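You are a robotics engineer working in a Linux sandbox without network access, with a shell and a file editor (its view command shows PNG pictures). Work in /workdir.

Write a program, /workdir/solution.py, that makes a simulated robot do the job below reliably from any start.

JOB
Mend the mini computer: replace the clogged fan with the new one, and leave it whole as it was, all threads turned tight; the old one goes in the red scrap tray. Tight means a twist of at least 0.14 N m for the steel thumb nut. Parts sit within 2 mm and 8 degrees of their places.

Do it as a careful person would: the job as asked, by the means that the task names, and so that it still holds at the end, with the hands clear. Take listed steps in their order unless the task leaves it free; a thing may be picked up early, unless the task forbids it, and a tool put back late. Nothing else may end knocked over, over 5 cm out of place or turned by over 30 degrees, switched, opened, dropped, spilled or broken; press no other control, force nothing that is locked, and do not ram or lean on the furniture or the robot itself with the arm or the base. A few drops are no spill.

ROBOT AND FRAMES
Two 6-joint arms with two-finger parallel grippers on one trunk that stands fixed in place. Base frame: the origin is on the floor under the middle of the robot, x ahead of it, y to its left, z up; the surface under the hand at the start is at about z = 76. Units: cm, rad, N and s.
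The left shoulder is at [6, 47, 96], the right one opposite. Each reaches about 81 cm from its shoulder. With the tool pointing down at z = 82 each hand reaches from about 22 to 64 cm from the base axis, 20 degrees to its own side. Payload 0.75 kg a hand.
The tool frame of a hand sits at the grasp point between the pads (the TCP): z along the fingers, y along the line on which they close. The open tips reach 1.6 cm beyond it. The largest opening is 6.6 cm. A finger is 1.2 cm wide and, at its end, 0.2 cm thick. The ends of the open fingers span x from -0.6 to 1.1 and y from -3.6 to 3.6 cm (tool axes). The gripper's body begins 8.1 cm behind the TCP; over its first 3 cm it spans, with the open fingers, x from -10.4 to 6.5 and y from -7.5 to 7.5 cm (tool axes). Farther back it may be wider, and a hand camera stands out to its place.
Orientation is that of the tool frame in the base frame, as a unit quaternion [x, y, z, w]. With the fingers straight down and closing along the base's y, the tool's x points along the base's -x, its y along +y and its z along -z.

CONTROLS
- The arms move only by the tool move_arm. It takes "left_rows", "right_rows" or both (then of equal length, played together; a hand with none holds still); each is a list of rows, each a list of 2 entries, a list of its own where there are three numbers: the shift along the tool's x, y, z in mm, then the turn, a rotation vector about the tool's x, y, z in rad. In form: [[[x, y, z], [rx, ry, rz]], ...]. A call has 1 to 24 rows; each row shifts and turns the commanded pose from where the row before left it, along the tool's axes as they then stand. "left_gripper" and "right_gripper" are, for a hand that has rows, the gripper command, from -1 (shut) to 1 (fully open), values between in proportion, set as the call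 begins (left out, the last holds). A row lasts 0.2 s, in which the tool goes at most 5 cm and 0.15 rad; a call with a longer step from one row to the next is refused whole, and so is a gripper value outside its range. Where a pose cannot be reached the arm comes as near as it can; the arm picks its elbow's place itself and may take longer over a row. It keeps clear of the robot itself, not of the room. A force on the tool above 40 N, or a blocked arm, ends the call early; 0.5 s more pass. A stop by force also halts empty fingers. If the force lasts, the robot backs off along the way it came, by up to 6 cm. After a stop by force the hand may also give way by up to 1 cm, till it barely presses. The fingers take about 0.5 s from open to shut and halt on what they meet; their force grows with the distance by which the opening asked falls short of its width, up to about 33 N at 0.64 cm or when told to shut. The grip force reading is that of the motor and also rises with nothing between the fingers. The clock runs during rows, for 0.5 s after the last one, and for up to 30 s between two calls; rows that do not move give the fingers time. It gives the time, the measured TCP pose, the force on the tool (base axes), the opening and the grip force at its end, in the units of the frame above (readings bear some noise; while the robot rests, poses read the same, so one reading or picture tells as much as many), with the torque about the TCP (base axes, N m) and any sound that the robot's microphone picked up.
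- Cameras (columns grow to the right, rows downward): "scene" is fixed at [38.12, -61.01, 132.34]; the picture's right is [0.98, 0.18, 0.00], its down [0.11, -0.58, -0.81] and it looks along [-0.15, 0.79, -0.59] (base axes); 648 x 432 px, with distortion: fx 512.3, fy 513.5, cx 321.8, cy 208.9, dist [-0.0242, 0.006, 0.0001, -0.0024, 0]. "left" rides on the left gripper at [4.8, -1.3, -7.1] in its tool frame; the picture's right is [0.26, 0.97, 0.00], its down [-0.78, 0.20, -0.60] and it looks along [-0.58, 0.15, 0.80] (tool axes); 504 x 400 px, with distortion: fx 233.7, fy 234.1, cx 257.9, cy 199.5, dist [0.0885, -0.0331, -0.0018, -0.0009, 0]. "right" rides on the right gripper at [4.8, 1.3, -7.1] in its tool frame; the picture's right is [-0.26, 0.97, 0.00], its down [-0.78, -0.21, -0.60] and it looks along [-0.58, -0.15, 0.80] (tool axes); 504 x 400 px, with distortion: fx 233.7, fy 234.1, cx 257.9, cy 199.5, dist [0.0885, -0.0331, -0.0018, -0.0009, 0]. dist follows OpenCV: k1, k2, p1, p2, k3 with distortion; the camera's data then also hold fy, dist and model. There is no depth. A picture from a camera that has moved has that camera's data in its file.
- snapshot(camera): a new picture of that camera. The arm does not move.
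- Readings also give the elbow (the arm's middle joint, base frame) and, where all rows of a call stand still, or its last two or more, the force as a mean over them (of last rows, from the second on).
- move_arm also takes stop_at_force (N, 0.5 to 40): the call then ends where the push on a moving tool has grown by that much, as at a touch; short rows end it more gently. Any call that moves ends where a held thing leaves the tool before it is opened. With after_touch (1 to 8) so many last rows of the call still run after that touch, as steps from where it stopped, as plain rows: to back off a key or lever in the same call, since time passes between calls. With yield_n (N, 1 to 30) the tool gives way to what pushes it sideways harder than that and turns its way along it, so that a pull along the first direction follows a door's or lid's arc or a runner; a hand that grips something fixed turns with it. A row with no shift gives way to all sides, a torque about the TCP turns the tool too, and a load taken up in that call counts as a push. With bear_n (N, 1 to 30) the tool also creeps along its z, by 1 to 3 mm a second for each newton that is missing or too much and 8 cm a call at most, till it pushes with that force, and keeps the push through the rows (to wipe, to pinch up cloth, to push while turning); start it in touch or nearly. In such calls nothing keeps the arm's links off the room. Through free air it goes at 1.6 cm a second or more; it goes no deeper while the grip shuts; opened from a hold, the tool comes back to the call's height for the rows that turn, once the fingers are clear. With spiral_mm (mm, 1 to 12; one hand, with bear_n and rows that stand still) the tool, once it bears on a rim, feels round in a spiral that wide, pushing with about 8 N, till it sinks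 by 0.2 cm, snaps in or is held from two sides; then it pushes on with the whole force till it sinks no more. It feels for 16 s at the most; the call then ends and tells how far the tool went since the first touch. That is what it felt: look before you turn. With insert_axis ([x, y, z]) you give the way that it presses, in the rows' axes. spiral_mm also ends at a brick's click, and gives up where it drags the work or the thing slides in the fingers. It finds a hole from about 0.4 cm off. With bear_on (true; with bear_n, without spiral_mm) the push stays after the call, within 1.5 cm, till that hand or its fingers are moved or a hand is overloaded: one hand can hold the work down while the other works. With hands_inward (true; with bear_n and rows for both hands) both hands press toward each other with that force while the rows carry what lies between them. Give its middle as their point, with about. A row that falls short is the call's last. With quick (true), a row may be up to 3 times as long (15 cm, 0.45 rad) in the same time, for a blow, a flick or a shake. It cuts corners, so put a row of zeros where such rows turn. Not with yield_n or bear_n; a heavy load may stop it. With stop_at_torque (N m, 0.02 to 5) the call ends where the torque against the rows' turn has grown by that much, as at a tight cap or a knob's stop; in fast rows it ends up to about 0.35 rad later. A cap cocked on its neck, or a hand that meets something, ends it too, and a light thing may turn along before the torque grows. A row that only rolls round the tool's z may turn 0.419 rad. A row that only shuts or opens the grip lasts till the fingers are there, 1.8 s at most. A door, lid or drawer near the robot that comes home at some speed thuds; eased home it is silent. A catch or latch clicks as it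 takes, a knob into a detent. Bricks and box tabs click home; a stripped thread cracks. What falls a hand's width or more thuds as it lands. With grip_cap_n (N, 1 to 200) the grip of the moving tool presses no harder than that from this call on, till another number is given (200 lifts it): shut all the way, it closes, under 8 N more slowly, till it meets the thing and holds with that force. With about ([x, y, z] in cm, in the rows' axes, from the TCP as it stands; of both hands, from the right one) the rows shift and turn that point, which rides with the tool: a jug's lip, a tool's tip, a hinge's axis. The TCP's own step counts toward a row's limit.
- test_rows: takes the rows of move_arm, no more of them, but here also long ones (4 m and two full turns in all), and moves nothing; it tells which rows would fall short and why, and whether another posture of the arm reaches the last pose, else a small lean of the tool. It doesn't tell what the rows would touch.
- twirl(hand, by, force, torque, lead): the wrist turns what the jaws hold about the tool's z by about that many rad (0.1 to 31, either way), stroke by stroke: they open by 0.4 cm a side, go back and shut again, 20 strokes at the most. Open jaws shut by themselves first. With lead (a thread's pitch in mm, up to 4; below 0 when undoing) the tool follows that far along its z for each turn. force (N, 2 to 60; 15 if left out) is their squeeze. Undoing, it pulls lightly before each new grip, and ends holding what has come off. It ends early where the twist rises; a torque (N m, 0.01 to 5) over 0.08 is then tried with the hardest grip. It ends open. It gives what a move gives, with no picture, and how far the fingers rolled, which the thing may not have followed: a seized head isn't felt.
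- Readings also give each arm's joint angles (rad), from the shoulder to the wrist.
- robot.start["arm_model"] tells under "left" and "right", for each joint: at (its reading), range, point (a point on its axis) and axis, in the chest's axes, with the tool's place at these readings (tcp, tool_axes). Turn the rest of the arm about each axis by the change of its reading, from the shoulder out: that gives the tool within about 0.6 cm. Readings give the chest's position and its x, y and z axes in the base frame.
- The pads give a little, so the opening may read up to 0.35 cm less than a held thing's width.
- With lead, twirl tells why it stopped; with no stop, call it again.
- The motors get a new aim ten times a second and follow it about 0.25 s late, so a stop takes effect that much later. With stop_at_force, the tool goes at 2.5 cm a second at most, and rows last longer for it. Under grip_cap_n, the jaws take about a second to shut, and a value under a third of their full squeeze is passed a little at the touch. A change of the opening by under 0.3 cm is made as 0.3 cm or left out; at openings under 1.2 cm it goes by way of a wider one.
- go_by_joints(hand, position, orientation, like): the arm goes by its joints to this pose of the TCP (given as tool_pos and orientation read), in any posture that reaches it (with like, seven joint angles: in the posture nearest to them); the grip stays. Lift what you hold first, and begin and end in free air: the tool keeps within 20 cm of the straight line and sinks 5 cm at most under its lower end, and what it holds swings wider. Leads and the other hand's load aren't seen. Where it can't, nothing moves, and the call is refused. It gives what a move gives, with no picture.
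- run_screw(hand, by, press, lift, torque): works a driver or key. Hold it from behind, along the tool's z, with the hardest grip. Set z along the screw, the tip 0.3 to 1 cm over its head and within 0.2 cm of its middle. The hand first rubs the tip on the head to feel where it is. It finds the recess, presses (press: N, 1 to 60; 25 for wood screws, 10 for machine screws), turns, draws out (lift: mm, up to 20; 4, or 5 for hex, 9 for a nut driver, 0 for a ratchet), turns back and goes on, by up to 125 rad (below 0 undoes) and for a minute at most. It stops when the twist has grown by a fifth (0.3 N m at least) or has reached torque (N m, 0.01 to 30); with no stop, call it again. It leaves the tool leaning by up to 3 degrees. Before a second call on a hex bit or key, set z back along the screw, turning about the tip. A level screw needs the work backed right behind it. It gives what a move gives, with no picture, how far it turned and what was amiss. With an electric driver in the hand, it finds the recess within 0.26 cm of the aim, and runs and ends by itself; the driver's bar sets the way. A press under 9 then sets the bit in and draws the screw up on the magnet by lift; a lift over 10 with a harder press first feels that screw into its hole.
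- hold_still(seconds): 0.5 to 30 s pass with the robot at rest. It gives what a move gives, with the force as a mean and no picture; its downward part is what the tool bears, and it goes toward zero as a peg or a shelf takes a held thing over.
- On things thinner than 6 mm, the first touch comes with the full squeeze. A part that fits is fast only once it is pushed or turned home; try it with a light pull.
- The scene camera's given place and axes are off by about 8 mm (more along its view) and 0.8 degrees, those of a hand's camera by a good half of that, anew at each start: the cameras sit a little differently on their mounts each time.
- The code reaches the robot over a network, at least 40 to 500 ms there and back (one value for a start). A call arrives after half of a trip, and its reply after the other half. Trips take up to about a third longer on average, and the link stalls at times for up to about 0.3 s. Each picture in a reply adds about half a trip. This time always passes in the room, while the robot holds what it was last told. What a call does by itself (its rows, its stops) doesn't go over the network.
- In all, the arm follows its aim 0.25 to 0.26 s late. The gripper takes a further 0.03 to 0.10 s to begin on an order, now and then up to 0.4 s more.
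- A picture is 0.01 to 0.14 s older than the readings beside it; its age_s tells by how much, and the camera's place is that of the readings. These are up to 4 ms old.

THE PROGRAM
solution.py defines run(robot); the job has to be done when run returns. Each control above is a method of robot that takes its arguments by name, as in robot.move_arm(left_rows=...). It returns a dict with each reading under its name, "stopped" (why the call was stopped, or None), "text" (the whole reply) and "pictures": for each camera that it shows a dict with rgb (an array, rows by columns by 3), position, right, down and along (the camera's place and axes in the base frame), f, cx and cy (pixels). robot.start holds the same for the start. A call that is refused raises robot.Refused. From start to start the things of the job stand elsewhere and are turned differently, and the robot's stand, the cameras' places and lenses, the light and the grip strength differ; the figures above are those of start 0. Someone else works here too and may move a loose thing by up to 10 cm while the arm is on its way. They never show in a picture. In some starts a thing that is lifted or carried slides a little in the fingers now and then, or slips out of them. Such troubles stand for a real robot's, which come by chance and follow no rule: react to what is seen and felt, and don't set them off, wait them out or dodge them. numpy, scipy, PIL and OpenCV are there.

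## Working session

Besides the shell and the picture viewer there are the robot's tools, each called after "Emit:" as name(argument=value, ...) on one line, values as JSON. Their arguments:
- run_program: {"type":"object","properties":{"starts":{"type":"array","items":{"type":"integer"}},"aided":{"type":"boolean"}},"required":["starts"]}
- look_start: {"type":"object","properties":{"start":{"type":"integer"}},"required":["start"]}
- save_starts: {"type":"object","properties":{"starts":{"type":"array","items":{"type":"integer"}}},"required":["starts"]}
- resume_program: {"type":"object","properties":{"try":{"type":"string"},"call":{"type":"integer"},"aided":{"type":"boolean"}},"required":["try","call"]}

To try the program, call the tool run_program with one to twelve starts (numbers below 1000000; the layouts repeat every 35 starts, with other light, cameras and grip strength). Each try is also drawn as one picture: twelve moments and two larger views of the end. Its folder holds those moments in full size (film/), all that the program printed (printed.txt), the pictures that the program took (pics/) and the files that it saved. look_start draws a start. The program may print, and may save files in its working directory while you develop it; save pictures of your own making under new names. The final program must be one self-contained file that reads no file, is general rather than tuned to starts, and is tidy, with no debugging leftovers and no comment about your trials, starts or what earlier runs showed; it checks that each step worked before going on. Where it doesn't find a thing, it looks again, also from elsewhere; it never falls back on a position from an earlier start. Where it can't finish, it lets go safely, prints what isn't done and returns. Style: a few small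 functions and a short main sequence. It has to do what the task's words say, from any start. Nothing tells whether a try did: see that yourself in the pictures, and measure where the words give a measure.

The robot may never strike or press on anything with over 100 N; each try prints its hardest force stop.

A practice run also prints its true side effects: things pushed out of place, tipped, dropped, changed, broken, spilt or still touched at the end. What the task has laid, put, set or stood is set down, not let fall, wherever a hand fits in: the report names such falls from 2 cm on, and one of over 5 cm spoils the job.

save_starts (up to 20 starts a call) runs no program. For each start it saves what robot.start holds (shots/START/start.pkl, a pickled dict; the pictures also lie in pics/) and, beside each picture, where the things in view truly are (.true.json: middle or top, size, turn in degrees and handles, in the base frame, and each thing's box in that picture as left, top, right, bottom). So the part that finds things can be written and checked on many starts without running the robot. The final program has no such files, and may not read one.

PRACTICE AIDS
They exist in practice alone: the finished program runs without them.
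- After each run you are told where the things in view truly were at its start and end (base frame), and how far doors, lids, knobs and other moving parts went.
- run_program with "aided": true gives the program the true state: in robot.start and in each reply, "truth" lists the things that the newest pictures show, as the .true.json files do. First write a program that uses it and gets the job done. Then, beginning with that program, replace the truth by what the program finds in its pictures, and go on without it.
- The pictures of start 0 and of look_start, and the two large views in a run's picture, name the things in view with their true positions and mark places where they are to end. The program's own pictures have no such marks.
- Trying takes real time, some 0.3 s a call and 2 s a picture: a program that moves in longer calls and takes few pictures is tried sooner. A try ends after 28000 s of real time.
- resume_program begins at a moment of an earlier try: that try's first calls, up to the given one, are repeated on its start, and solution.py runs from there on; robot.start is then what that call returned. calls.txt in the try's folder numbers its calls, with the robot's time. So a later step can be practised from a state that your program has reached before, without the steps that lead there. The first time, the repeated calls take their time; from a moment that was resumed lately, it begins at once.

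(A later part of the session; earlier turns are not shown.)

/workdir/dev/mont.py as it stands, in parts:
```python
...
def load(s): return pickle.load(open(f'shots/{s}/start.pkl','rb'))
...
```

View /workdir/runs/004_start0/film.png

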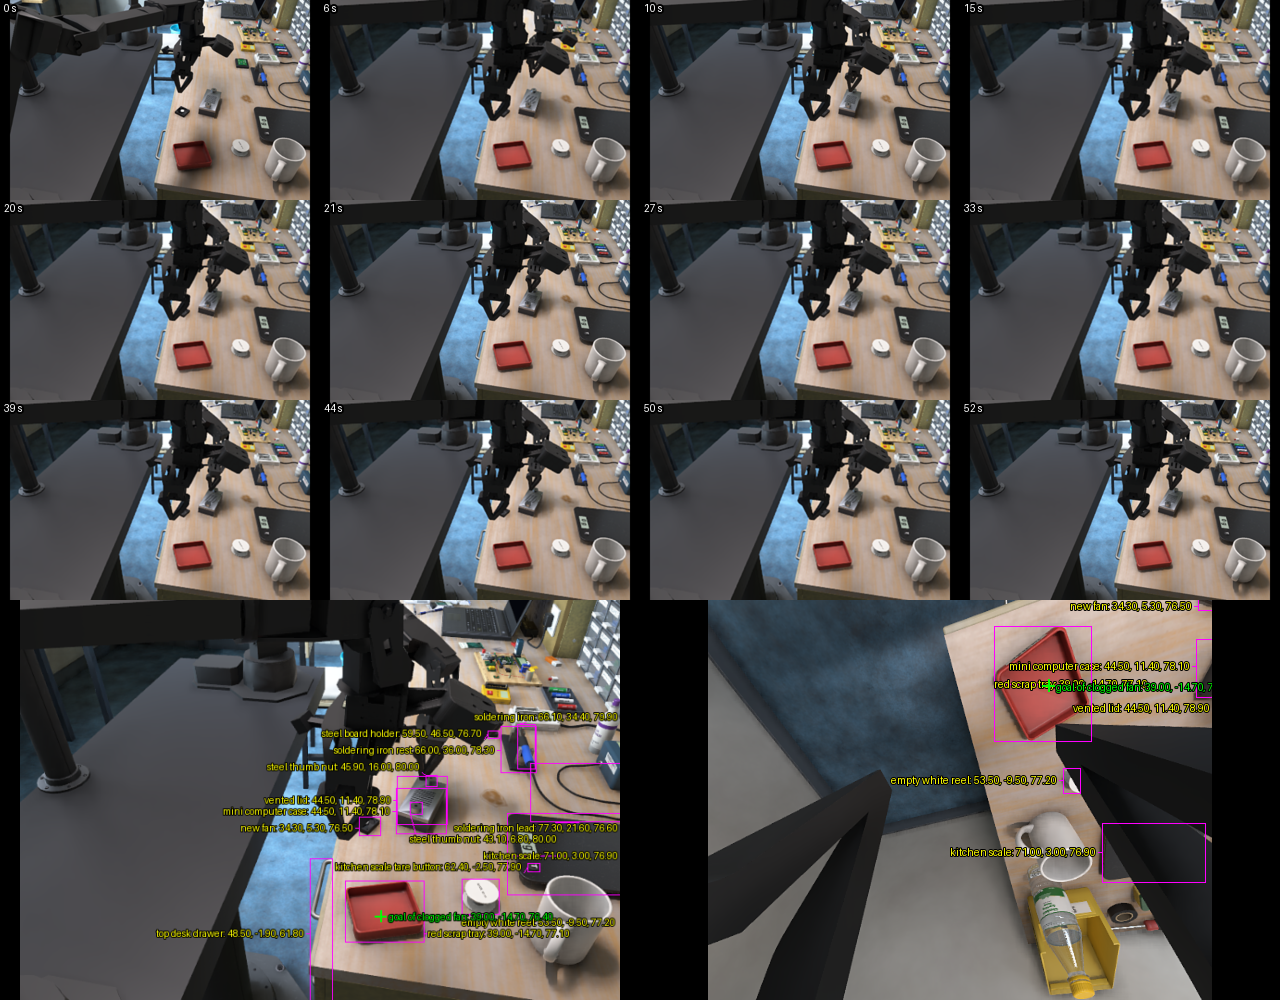

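```bash
cd /workdir; cat > dev/m.py <<'E'
import sys,cv2,numpy as np,glob
# m.py out cols scale files...
out,cols,sc=sys.argv[1],int(sys.argv[2]),float(sys.argv[3])
ims=[]
for f in sys.argv[4:]:
    im=cv2.imread(f); im=cv2.resize(im,None,fx=sc,fy=sc,interpolation=cv2.INTER_CUBIC if sc>1 else cv2.INTER_AREA)
    cv2.putText(im,f.split('/')[-1][:-4],(5,20),0,0.6,(0,255,255),1); ims.append(im)
H=max(i.shape[0] for i in ims);W=max(i.shape[1] for i in ims)
ims=[cv2.copyMakeBorder(i,0,H-i.shape[0],0,W-i.shape[1],0) for i in ims]
while len(ims)%cols: ims.append(np.zeros((H,W,3),np.uint8))
cv2.imwrite(out,np.vstack([np.hstack(ims[i:i+cols]) for i in range(0,len(ims),cols)]))
E
python3 dev/m.py dev/o.png 2 1.6 runs/004_start0/pics/0{03,08,11,14,18,20}_left.png
```

```text
(no output)
```

View /workdir/dev/o.png

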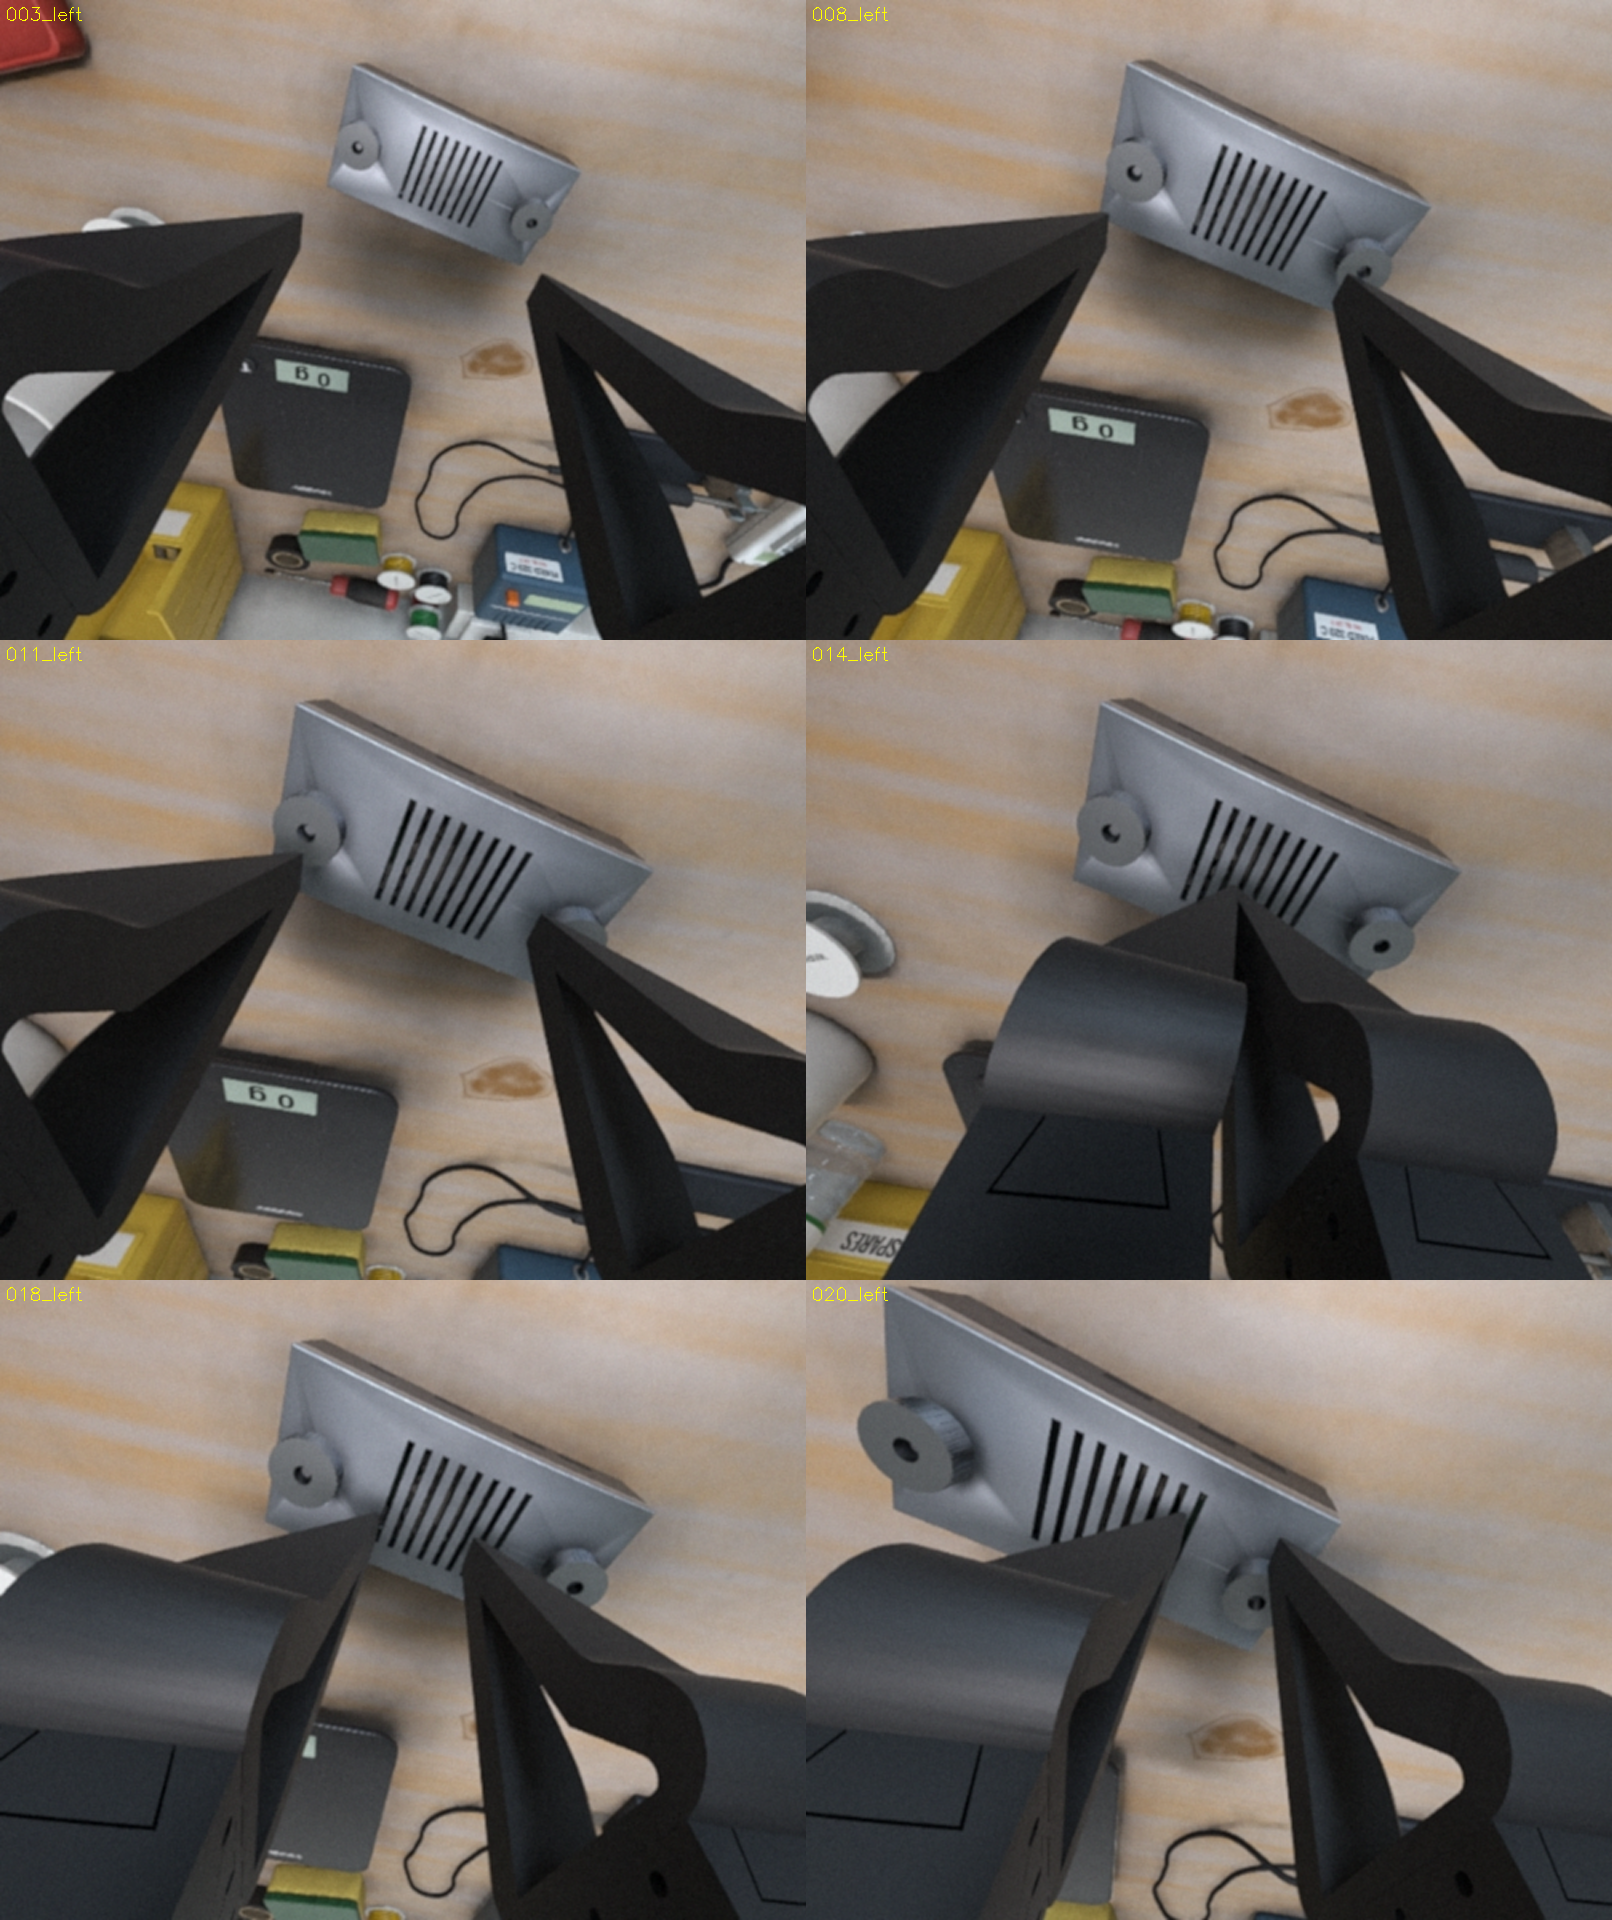

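```bash
cd /workdir; cat > dev/kin.py <<'E'
import numpy as np
from scipy.spatial.transform import Rotation as Rot
J=[0,1,3,4,5,6]
def rot(v): return Rot.from_rotvec(v).as_matrix()
class Kin:
    def __init__(s,start,h):
        m=start['arm_model'][h]
        s.at=np.array(m['at'])[J];s.pt=np.array(m['point'])[J]+[0,0,96];ax=np.array(m['axis'])[J]
        s.ax=ax/np.linalg.norm(ax,axis=1)[:,None]
        s.tcp=np.array(m['tcp'])+[0,0,96];s.R=Rot.from_matrix(np.array(m['tool_axes']).T).as_matrix()
    def fk(s,q):
        R=np.eye(3);t=np.zeros(3);A=[];P=[]
        for i in range(6):
            A.append(R@s.ax[i]);P.append(R@s.pt[i]+t)
            Q=rot(s.ax[i]*(q[i]-s.at[i]))
            t=t+R@(s.pt[i]-Q@s.pt[i]);R=R@Q
        p=R@s.tcp+t
        A=np.array(A);P=np.array(P)
        return p,R@s.R,np.vstack([np.cross(A,p-P).T,A.T])
    def ik(s,p,R,q):
        q=np.array(q,float)
        for i in range(50):
            a,B,Jc=s.fk(q)
            e=np.r_[p-a,Rot.from_matrix(R@B.T).as_rotvec()]
            d=np.linalg.solve(Jc,e);q+=d*min(1,0.3/np.abs(d).max())
            if np.abs(d).max()<1e-7:break
        return q
E
cat > dev/a1.py <<'E'
import pickle,re,sys
sys.path.insert(0,'dev')
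from kin import *
np.set_printoptions(precision=1,suppress=True,linewidth=200)
st=pickle.load(open('shots/0/start.pkl','rb'));K=Kin(st,'left')
L=[r for r in pickle.load(open('runs/004_start0/log.pkl','rb')) if 't' in r]
C=[np.array(re.search(r'cmd \[(.*?)\]',l).group(1).split(),float) for l in open('runs/004_start0/printed.txt') if ' cmd ' in l]
R=Rot.from_euler('z',-12,degrees=True).as_matrix()@np.diag([-1.,1,-1])
for r,c in zip(L,C):
    q=np.array(r['left_joint angles'])[J]
    p,Rm,Jc=K.fk(q)
    qm=K.ik(np.array(r['left_tool_pos']),Rot.from_quat(r['left_orientation']).as_matrix(),q)
    qc=K.ik(c,R,q)
    Jm=Jc.copy();Jm[:3]/=100
    tau=Jm.T@np.r_[r['left_ft_force'],r['left_wrist_torque']]
    print(r['t'],'fk-err mm',(p-r['left_tool_pos'])*10,'q',q*1000,'qc-q',(qc-q)*1000,'tau',np.array2string(tau,precision=2))
print(np.linalg.norm(np.diff(np.vstack([K.pt,K.tcp]),axis=0),axis=1))
E
python3 dev/a1.py
cat > dev/reach.py <<'E'
import json,numpy as np
for s in range(35):
    th={}
    for c in ['scene','left','right']:
        for t in json.load(open(f'shots/{s}/pics/000_{c}.true.json'))['things']:
            if 'centre' in t: th[(t['name'],tuple(t['centre']))]=t
    o=f'{s:2d} '
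    for name in ['steel thumb nut','new fan','red scrap tray']:
        for (n,c) in th:
            if n==name: o+=f"{n.split()[-1]} L{np.hypot(c[0]-6,c[1]-47):.0f} R{np.hypot(c[0]-6,c[1]+47):.0f} | "
    print(o)
E
python3 dev/reach.py
```

```text
4.3 fk-err mm [ 0.2  0.3 -0.1] q [ 756.  646. 1058.    2. 1438.  553.] qc-q [ 2.5  6.   3.  -1.6 -8.8 -4.9] tau [0.16 1.15 3.11 0.05 2.15 0.  ]
6.3 fk-err mm [-0.2  0.   0.3] q [ 757.  651. 1051.    2. 1440.  552.] qc-q [  1.5   1.   10.   -1.6 -10.8  -3.9] tau [-0.14  0.58  2.83  0.03  2.16  0.04]
7.5 fk-err mm [ 0.1 -0.1 -0.1] q [ 757.  653. 1049.    2. 1440.  552.] qc-q [  1.5  -1.   12.   -1.6 -10.8  -3.9] tau [-0.21  1.07  3.08 -0.01  2.14  0.04]
8.8 fk-err mm [-0.2  0.3 -0.6] q [ 757.  702. 1150.    2. 1288.  552.] qc-q [  1.5   4.6  17.9  -1.6 -20.3  -3.9] tau [-0.24 -1.15 -0.73 -0.02  0.03 -0.01]
11.2 fk-err mm [ 0.2  0.3 -0. ] q [ 757.  733. 1180.    2. 1225.  550.] qc-q [  1.5   5.7  16.5  -1.6 -17.9  -1.9] tau [-0.1  -1.4  -0.77  0.02  0.1   0.03]
13.5 fk-err mm [ 0.4  0.1 -0.3] q [ 757.  735. 1182.    0. 1218.  550.] qc-q [  1.5   3.7  14.5   0.4 -10.9  -1.9] tau [-0.34 -1.86 -1.2  -0.09 -0.06  0.02]
14.7 fk-err mm [ 0.4  0.2 -0.1] q [ 757.  735. 1183.    0. 1218.  550.] qc-q [  1.5   3.7  13.5   0.4 -10.9  -1.9] tau [ 0.15 -1.39 -0.78  0.13  0.1   0.01]
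16.6 fk-err mm [ 0.5 -0.2  0.5] q [ 757.  735. 1183.    0. 1218.  550.] qc-q [  1.5   3.7  13.5   0.4 -10.9  -1.9] tau [-0.14 -1.19 -0.52 -0.02  0.24  0.03]
17.8 fk-err mm [-0.   0.4 -0.9] q [ 757.  737. 1185.    0. 1218.  550.] qc-q [  1.5   1.7  11.5   0.4 -10.9  -1.9] tau [-0.11 -1.05 -0.32 -0.02  0.32 -0.01]
19.8 fk-err mm [ 0.2 -0.3  0.4] q [ 688.  691. 1340.    5. 1143.  476.] qc-q [-11.2 -32.4   5.8  -4.6  -5.1  -9.6] tau [ 1.9  -0.18 -3.23  0.78 -2.29  0.01]
22.3 fk-err mm [0.3 0.3 0.4] q [ 684.  689. 1344.    3. 1143.  473.] qc-q [ -8.4 -27.9  -2.9  -2.6  -2.9  -7.8] tau [ 0.97  0.36 -1.32  0.43 -1.16  0.07]
23.5 fk-err mm [-0.2  0.   0.1] q [ 684.  689. 1344.    3. 1143.  473.] qc-q [ -9.6 -25.3  -7.6  -2.6  -0.8  -9. ] tau [ 1.03  2.17  1.12  0.43 -0.14  0.02]
24.6 fk-err mm [0.5 0.3 0.1] q [ 682.  689. 1342.    3. 1143.  473.] qc-q [ -8.9 -22.8 -10.3  -2.6   1.4 -10.3] tau [0.95 1.79 1.82 0.41 0.55 0.03]
25.8 fk-err mm [ 0.1 -0.2 -0.1] q [ 679.  689. 1333.    2. 1147.  471.] qc-q [ -7.1 -20.2  -6.1  -1.6  -0.4  -9.5] tau [0.3  1.87 1.47 0.15 0.24 0.01]
26.9 fk-err mm [-0.3  0.3 -0.2] q [ 677.  688. 1332.    2. 1147.  469.] qc-q [ -3.9 -21.8  -0.3  -1.6  -2.6  -6.3] tau [ 0.3   0.49 -0.39  0.18 -0.57  0.04]
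28.1 fk-err mm [-0.4  0.2 -0.4] q [ 677.  688. 1332.    2. 1147.  469.] qc-q [ -2.6 -24.3   4.4  -1.6  -4.8  -5. ] tau [ 0.22  0.13 -1.41  0.12 -1.19  0.01]
29.3 fk-err mm [-0.4  0.1 -0.6] q [ 677.  688. 1332.    2. 1147.  469.] qc-q [ -1.4 -26.9   9.1  -1.6  -6.9  -3.8] tau [ 0.38 -0.49 -2.66  0.2  -1.85  0.02]
30.5 fk-err mm [ 0.1 -0.5  0. ] q [ 677.  686. 1335.    2. 1145.  469.] qc-q [ -0.2 -27.4  10.8  -1.6  -7.1  -2.6] tau [ 0.26 -0.2  -2.85  0.14 -2.01  0.01]
31.6 fk-err mm [-0.4  0.  -0.6] q [ 677.  686. 1339.    2. 1145.  469.] qc-q [  1.1 -30.   11.5  -1.6  -9.2  -1.3] tau [-0.15 -0.25 -2.92 -0.02 -2.02  0.01]
32.8 fk-err mm [ 0.3 -0.3  0.3] q [ 677.  684. 1346.    2. 1140.  471.] qc-q [  2.3 -30.5   9.2  -1.6  -6.3  -2.1] tau [-0.26 -0.16 -3.02 -0.04 -2.1   0.01]
34.0 fk-err mm [ 0.3  0.  -0.1] q [ 677.  684. 1353.    2. 1138.  471.] qc-q [ -0.8 -34.5   9.6  -1.6  -7.8  -5.2] tau [-0.31 -0.53 -3.46 -0.08 -2.3  -0.  ]
35.1 fk-err mm [-0.  -0.1 -0.4] q [ 677.  681. 1360.    2. 1136.  469.] qc-q [ -3.9 -35.5  10.   -1.6  -9.1  -6.3] tau [-0.47  0.22 -2.95 -0.12 -2.21  0.03]
36.3 fk-err mm [ 0.1 -0.2  0.2] q [ 674.  675. 1367.    2. 1133.  468.] qc-q [ -4.  -33.5  10.3  -1.6  -9.5  -8.4] tau [ 0.49 -0.23 -3.34  0.24 -2.35  0.03]
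37.4 fk-err mm [-0.1 -0.5 -0.1] q [ 674.  675. 1367.    2. 1133.  466.] qc-q [ -0.9 -29.5   3.   -1.6  -6.1  -3.3] tau [ 0.25  1.19 -0.63  0.08 -0.92 -0.01]
38.6 fk-err mm [-0.2  0.3 -0.3] q [ 674.  675. 1367.    0. 1133.  466.] qc-q [  2.2 -25.5  -4.4   0.4  -2.8  -0.2] tau [-0.04  1.39  0.46 -0.01 -0.27 -0.01]
39.8 fk-err mm [-0.1 -0.2  0.2] q [ 679.  674. 1360.    0. 1134.  471.] qc-q [  0.3 -20.5  -4.8   0.4  -0.3  -2.1] tau [-0.5   1.73  1.51 -0.16  0.33  0.01]
40.9 fk-err mm [0.1 0.2 0.3] q [ 681.  674. 1353.    0. 1138.  475.] qc-q [  1.4 -16.4  -5.4   0.4  -0.9  -3. ] tau [-0.09  1.56  1.59 -0.03  0.42 -0.02]
42.0 fk-err mm [-0.1  0.4 -0.1] q [ 682.  674. 1351.    0. 1141.  475.] qc-q [  0.4 -19.4  -5.2   0.4   0.9  -3. ] tau [-0.31  1.82  2.02 -0.07  0.65  0.01]
43.3 fk-err mm [0.1 0.3 0. ] q [ 682.  674. 1349.    0. 1145.  475.] qc-q [  0.4 -22.4  -5.1   0.4   1.7  -3. ] tau [-0.3   1.6   0.85 -0.08 -0.14 -0.  ]
44.5 fk-err mm [ 0.3 -0.1 -0.2] q [ 682.  674. 1342.    0. 1154.  475.] qc-q [  0.4 -25.3   0.    0.4  -2.4  -3. ] tau [-0.57  1.84  1.53 -0.17  0.25  0.01]
45.7 fk-err mm [ 0.1  0.1 -0.6] q [ 682.  674. 1342.    0. 1157.  475.] qc-q [  0.4 -28.2  -1.9   0.4  -0.5  -3. ] tau [ 0.05  2.41  1.29  0.02 -0.18 -0.  ]
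46.8 fk-err mm [ 0.3  0.4 -0.8] q [ 682.  674. 1340.    0. 1162.  475.] qc-q [  0.4 -31.1  -1.9   0.4  -0.7  -3. ] tau [-0.19  2.26  1.43 -0.06  0.03 -0.02]
47.9 fk-err mm [ 0.4  0.5 -0. ] q [ 682.  672. 1339.    0. 1164.  475.] qc-q [  0.4 -26.2   1.1   0.4  -7.5  -3. ] tau [ 0.06  0.59 -0.3   0.   -0.4  -0.03]
49.1 fk-err mm [ 0.3  0.3 -0.2] q [ 682.  672. 1339.    0. 1161.  475.] qc-q [  0.4 -23.3   3.    0.4  -9.4  -3. ] tau [-0.13  1.06  0.02 -0.06 -0.32 -0.03]
50.2 fk-err mm [0.6 0.3 0.5] q [ 682.  670. 1339.    0. 1155.  475.] qc-q [  0.4 -18.4   4.9   0.4  -8.3  -3. ] tau [-0.43  0.03 -1.96 -0.14 -1.4  -0.01]
51.4 fk-err mm [0.5 0.4 0.5] q [ 682.  670. 1339.    0. 1152.  475.] qc-q [  0.4 -15.4   6.8   0.4 -10.1  -3. ] tau [ 0.03 -0.33 -1.36  0.05 -0.78  0.01]
[ 4.8 30.6 20.  10.  10.5  9.5]
 0 nut L50 R74 | nut L55 R65 | fan L50 R59 | tray L70 R46 | 
 1 nut L47 R69 | nut L56 R73 | fan L58 R62 | tray L72 R40 | 
 2 nut L41 R74 | nut L50 R69 | fan L62 R60 | tray L74 R46 | 
 3 nut L50 R70 | nut L57 R62 | fan L44 R62 | tray L61 R49 | 
 4 nut L45 R74 | nut L51 R66 | fan L53 R55 | tray L69 R43 | 
 5 nut L54 R63 | nut L53 R55 | fan L69 R54 | tray L62 R46 | 
 6 nut L58 R68 | nut L63 R59 | fan L64 R50 | tray L74 R40 | 
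 7 nut L57 R56 | nut L66 R49 | fan L56 R74 | tray L69 R64 | 
 8 nut L54 R69 | nut L58 R60 | fan L68 R57 | tray L80 R48 | 
 9 nut L44 R73 | nut L53 R74 | fan L56 R55 | tray L65 R49 | 
10 nut L45 R64 | nut L55 R59 | fan L67 R49 | tray L62 R70 | 
11 nut L50 R69 | nut L56 R60 | fan L47 R60 | tray L67 R47 | 
12 nut L54 R83 | nut L55 R73 | fan L54 R61 | tray L63 R55 | 
13 nut L48 R74 | nut L48 R64 | fan L54 R56 | tray L73 R42 | 
14 nut L57 R62 | nut L65 R56 | fan L47 R67 | tray L69 R43 | 
15 nut L52 R64 | nut L51 R56 | fan L65 R62 | tray L68 R44 | 
16 nut L48 R68 | nut L58 R65 | fan L56 R51 | tray L72 R40 | 
17 nut L48 R76 | nut L56 R70 | fan L43 R71 | tray L59 R53 | 
18 nut L50 R74 | nut L56 R65 | fan L46 R66 | tray L62 R52 | 
19 nut L50 R72 | nut L49 R63 | fan L60 R49 | tray L73 R43 | 
20 nut L49 R75 | nut L57 R69 | fan L52 R55 | tray L66 R45 | 
21 nut L50 R59 | nut L59 R52 | fan L64 R46 | tray L57 R68 | 
22 nut L45 R66 | nut L52 R57 | fan L56 R68 | tray L63 R51 | 
23 nut L54 R58 | nut L61 R48 | fan L48 R67 | tray L63 R62 | 
24 nut L47 R65 | nut L55 R56 | fan L68 R57 | tray L66 R46 | 
25 nut L48 R70 | nut L58 R66 | fan L64 R54 | tray L47 R59 | 
26 nut L46 R73 | nut L48 R63 | fan L64 R55 | tray L73 R40 | 
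27 nut L50 R75 | nut L54 R66 | fan L64 R56 | tray L73 R47 | 
28 nut L65 R60 | nut L66 R51 | fan L78 R53 | tray L69 R39 | 
29 nut L50 R70 | nut L58 R64 | fan L61 R57 | tray L70 R51 | 
30 nut L50 R72 | nut L48 R64 | fan L64 R54 | tray L70 R38 | 
31 nut L51 R69 | nut L60 R64 | fan L64 R58 | tray L71 R47 | 
32 nut L48 R68 | nut L56 R61 | fan L61 R53 | tray L73 R41 | 
33 nut L47 R71 | nut L57 R67 | fan L44 R61 | tray L68 R46 | 
34 nut L49 R68 | nut L55 R59 | fan L51 R53 | tray L71 R42 | 
```

```bash
cd /workdir; cat > dev/base0.py <<'E'
import numpy as np, pickle, os, sys, time
sys.path.insert(0,'/workdir/dev')
from kin import *
np.set_printoptions(precision=2,suppress=True,linewidth=200)
def down(yaw):
    return Rot.from_euler('z',yaw).as_matrix()@np.diag([-1.,1,-1])
def pose(r,h): return np.array(r[h+'_tool_pos']),Rot.from_quat(r[h+'_orientation']).as_matrix()
def rows(p0,R0,p1,R1,step=3.0,turn=0.12):
    rv=Rot.from_matrix(R0.T@R1).as_rotvec()
    n=max(1,int(np.ceil(max(np.linalg.norm(p1-p0)/step,np.linalg.norm(rv)/turn))))
    out=[];R=R0
    for i in range(n):
        out.append([(R.T@(p1-p0)/n*10).tolist(),(rv/n).tolist()])
        R=R@Rot.from_rotvec(rv/n).as_matrix()
    return out
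class H:
    def __init__(s,robot,h):
        s.robot=robot;s.h=h;s.r=robot.start;s.cp,s.cR=pose(s.r,h);s.K=Kin(robot.start,h);s.log=[]
    def show(s,tag=''):
        r=s.r;h=s.h
        mp,mR=pose(r,h);q=np.array(r[h+'_joint angles'])[J]
        qc=s.K.ik(s.cp,s.cR,q)
        print('%5.1f'%r['t'],tag,'cmd',s.cp,'err',(mp-s.cp),'q',(q*1000).astype(int),'qc-q',((qc-q)*1000).round(1),r[h+'_ft_force'],r[h+'_wrist_torque'],r['stopped'] or '')
        s.log.append((s.cp,s.cR,r))
    def go(s,p,R=None,step=3.0,**k):
        R=s.cR if R is None else R
        p=np.array(p,float)
        s.r=s.robot.move_arm(**{s.h+'_rows':rows(s.cp,s.cR,p,R,step)},**k)
        s.cp,s.cR=p,R;s.show()
    def by(s,d,**k): s.go(s.cp+d,**k)
    def hold(s,t):
        s.r=s.robot.hold_still(seconds=t);s.show('hold')
E
cat > solution.py <<'E'
import sys
sys.path.insert(0,'/workdir/dev')
from base0 import *
def run(robot):
    robot.move_arm(right_rows=[[[0,-30,-10],[0,0,0]]]*6)
    a=H(robot,'left')
    a.go(a.cp);a.hold(3)
    a.go([42,12,92],down(0));a.hold(3);a.hold(10)
    for d in ([0,0,-3],[0,0,3],[0,5,0],[0,-5,0],[5,0,0],[-5,0,0]):
      print(d)
      for i in range(2):
        a.by(d);a.hold(2);a.by(-np.array(d));a.hold(2)
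    print('small')
    for d in ([0,0,-.3],[0,0,.3],[0,0,.3],[0,0,-.3]):
        for i in range(6): a.by(d)
    pickle.dump(a.log,open('log.pkl','wb'))
E
```

```text
(no output)
```

Emit:
run_program(starts=[0], aided=true)

```text
start 0: the program ran to its end; ended at 154 s after 78 calls; force stops 0; side effects: none; picture: runs/005_start0/film.png
truly, at the start (base frame, cm): mini computer case middle [44.2, 10.8, 78.1], turned -102.0 degrees; vented lid middle [44.2, 10.8, 78.9], turned -102.0 degrees; new fan middle [34.3, 5.3, 76.5], turned 152.0 degrees; steel thumb nut middle [45.2, 15.5, 80.0], turned -102.0 degrees; steel thumb nut middle [43.2, 6.2, 80.0], turned -102.0 degrees; clogged fan middle [44.2, 10.8, 77.9], turned -102.0 degrees; red scrap tray top [39.0, -14.7, 76.4], turned -72.0 degrees; red scrap tray middle [39.0, -14.7, 77.1], turned -72.0 degrees; empty white reel middle [53.5, -9.5, 77.2], turned -70.0 degrees; kitchen scale tare button middle [62.4, -2.5, 77.9], slid to -0.0 (shut 0.0, open 0.2); mug middle [63.0, -17.0, 80.7], turned -120.0 degrees; top desk drawer middle [48.5, -1.9, 61.8], slid to 0.0 (shut 0.0, open 36.0); soldering iron middle [66.1, 34.4, 79.9], turned -90.0 degrees; kitchen scale middle [71.0, 3.0, 76.9], turned -90.0 degrees
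truly, at the end (base frame, cm): mini computer case middle [44.2, 10.8, 78.1], turned -102.0 degrees; vented lid middle [44.2, 10.8, 78.9], turned -102.0 degrees; new fan middle [34.3, 5.3, 76.5], turned 152.0 degrees; steel thumb nut middle [45.2, 15.5, 80.0], turned -102.0 degrees; steel thumb nut middle [43.2, 6.2, 80.0], turned -102.0 degrees; clogged fan middle [44.2, 10.8, 77.9], turned -102.0 degrees; red scrap tray top [39.0, -14.7, 76.4], turned -72.0 degrees; empty white reel middle [53.5, -9.5, 77.2], turned -70.0 degrees; kitchen scale tare button middle [62.4, -2.5, 77.9], slid to -0.0 (shut 0.0, open 0.2); red scrap tray middle [39.0, -14.7, 77.1], turned -72.0 degrees; top desk drawer middle [48.5, -1.9, 61.8], slid to 0.0 (shut 0.0, open 36.0); soldering iron middle [66.1, 34.4, 79.9], turned -90.0 degrees; kitchen scale middle [71.0, 3.0, 76.9], turned -90.0 degrees; mug middle [63.0, -17.0, 80.7], turned -120.0 degrees; soldering iron rest middle [66.0, 36.0, 78.3], turned -90.0 degrees; soldering iron lead middle [77.3, 21.6, 76.6]
truly, parts that move: kitchen scale tare button slides from 0 (shut) to 2 (open) mm: -0 at the start, -0 to -0 on the way, -0 at the end; top desk drawer slides from 0 (shut) to 360 (open) mm: 0 at the start, 0 to 0 on the way, 0 at the end
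 -0.03] 
137.7  cmd [42.  12.  91.4] err [-0.15 -0.01 -0.26] q [ 773  565 1241    0 1344  775] qc-q [-1.8 -3.8 -0.9  0.6 -3.1 -4.7] [-5.4, 5.9, -1.9] [-0.12, -0.18, 0.01] 
138.8  cmd [42.  12.  91.7] err [-0.19  0.04 -0.52] q [ 773  565 1239    0 1347  775] qc-q [-1.8 -6.4 -4.8  0.6  2.4 -4.7] [-4.1, 3.3, -1.8] [-0.14, -0.18, 0.0] 
139.9  cmd [42. 12. 92.] err [-0.19  0.03 -0.59] q [ 773  567 1230    0 1358  775] qc-q [ -1.8 -10.8  -1.8   0.6  -0.1  -4.7] [-4.0, 3.6, -3.3] [-0.15, -0.18, 0.0] 
141.1  cmd [42.  12.  92.3] err [-0.14  0.01 -0.68] q [ 773  567 1223    0 1368  775] qc-q [ -1.8 -13.2  -1.    0.6  -1.6  -4.7] [-3.8, 3.9, -3.1] [-0.15, -0.15, 0.02] 
142.3  cmd [42.  12.  92.6] err [-0.22  0.1  -0.96] q [ 773  567 1223    0 1374  775] qc-q [ -1.8 -15.5  -7.3   0.6   1.   -4.7] [-2.6, 2.1, -2.9] [-0.1, -0.14, -0.01] 
143.4  cmd [42.  12.  92.9] err [-0.17  0.02 -0.96] q [ 773  567 1213    0 1384  775] qc-q [ -1.8 -17.7  -3.7   0.6  -0.4  -4.7] [-3.3, 3.6, -3.0] [-0.17, -0.19, 0.02] 
144.6  cmd [42.  12.  93.2] err [-0.17  0.06 -1.12] q [ 773  567 1208    0 1391  775] qc-q [ -1.8 -19.8  -5.3   0.6   1.3  -4.7] [-1.8, 2.1, -3.2] [-0.11, -0.15, 0.01] 
145.7  cmd [42.  12.  93.5] err [-0.14  0.03 -1.11] q [ 773  567 1197    0 1401  775] qc-q [ -1.8 -21.8  -1.    0.6   0.1  -4.7] [-2.2, 2.0, -3.5] [-0.12, -0.2, -0.02] 
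146.9  cmd [42.  12.  93.8] err [-0.18  0.06 -1.25] q [ 773  567 1192    0 1410  775] qc-q [ -1.8 -23.8  -2.9   0.6  -0.2  -4.7] [-1.5, 1.4, -3.7] [-0.15, -0.14, -0.01] 
148.0  cmd [42.  12.  93.5] err [-0.15  0.02 -0.91] q [ 773  565 1192    0 1410  775] qc-q [ -1.8 -19.8   4.    0.6  -8.9  -4.7] [3.1, -3.4, -0.8] [0.2, 0.12, 0.0] 
149.2  cmd [42.  12.  93.2] err [-0.03 -0.08 -0.63] q [ 773  565 1194    0 1400  775] qc-q [ -1.8 -17.8   8.7   0.6  -7.7  -4.7] [6.6, -6.4, 1.0] [0.12, 0.14, 0.04] 
150.3  cmd [42.  12.  92.9] err [-0.01 -0.08 -0.49] q [ 773  565 1199    0 1391  775] qc-q [ -1.8 -15.7  10.3   0.6  -7.4  -4.7] [6.1, -6.2, 2.1] [0.15, 0.13, 0.02] 
151.5  cmd [42.  12.  92.6] err [-0.04 -0.08 -0.34] q [ 773  564 1206    0 1382  775] qc-q [ -1.8 -12.5   9.7   0.6  -7.   -4.7] [5.9, -4.5, 1.8] [0.17, 0.15, 0.05] 
152.7  cmd [42.  12.  92.3] err [-0.05 -0.08 -0.2 ] q [ 773  564 1211    0 1375  775] qc-q [ -1.8 -10.2  11.    0.6  -8.6  -4.7] [3.6, -4.6, 1.9] [0.17, 0.13, 0.03] 
153.8  cmd [42. 12. 92.] err [ 0.05 -0.14  0.04] q [ 773  564 1215    0 1367  775] qc-q [-1.8 -7.8 13.2  0.6 -9.1 -4.7] [4.1, -3.5, 2.4] [0.14, 0.16, 0.02]
```

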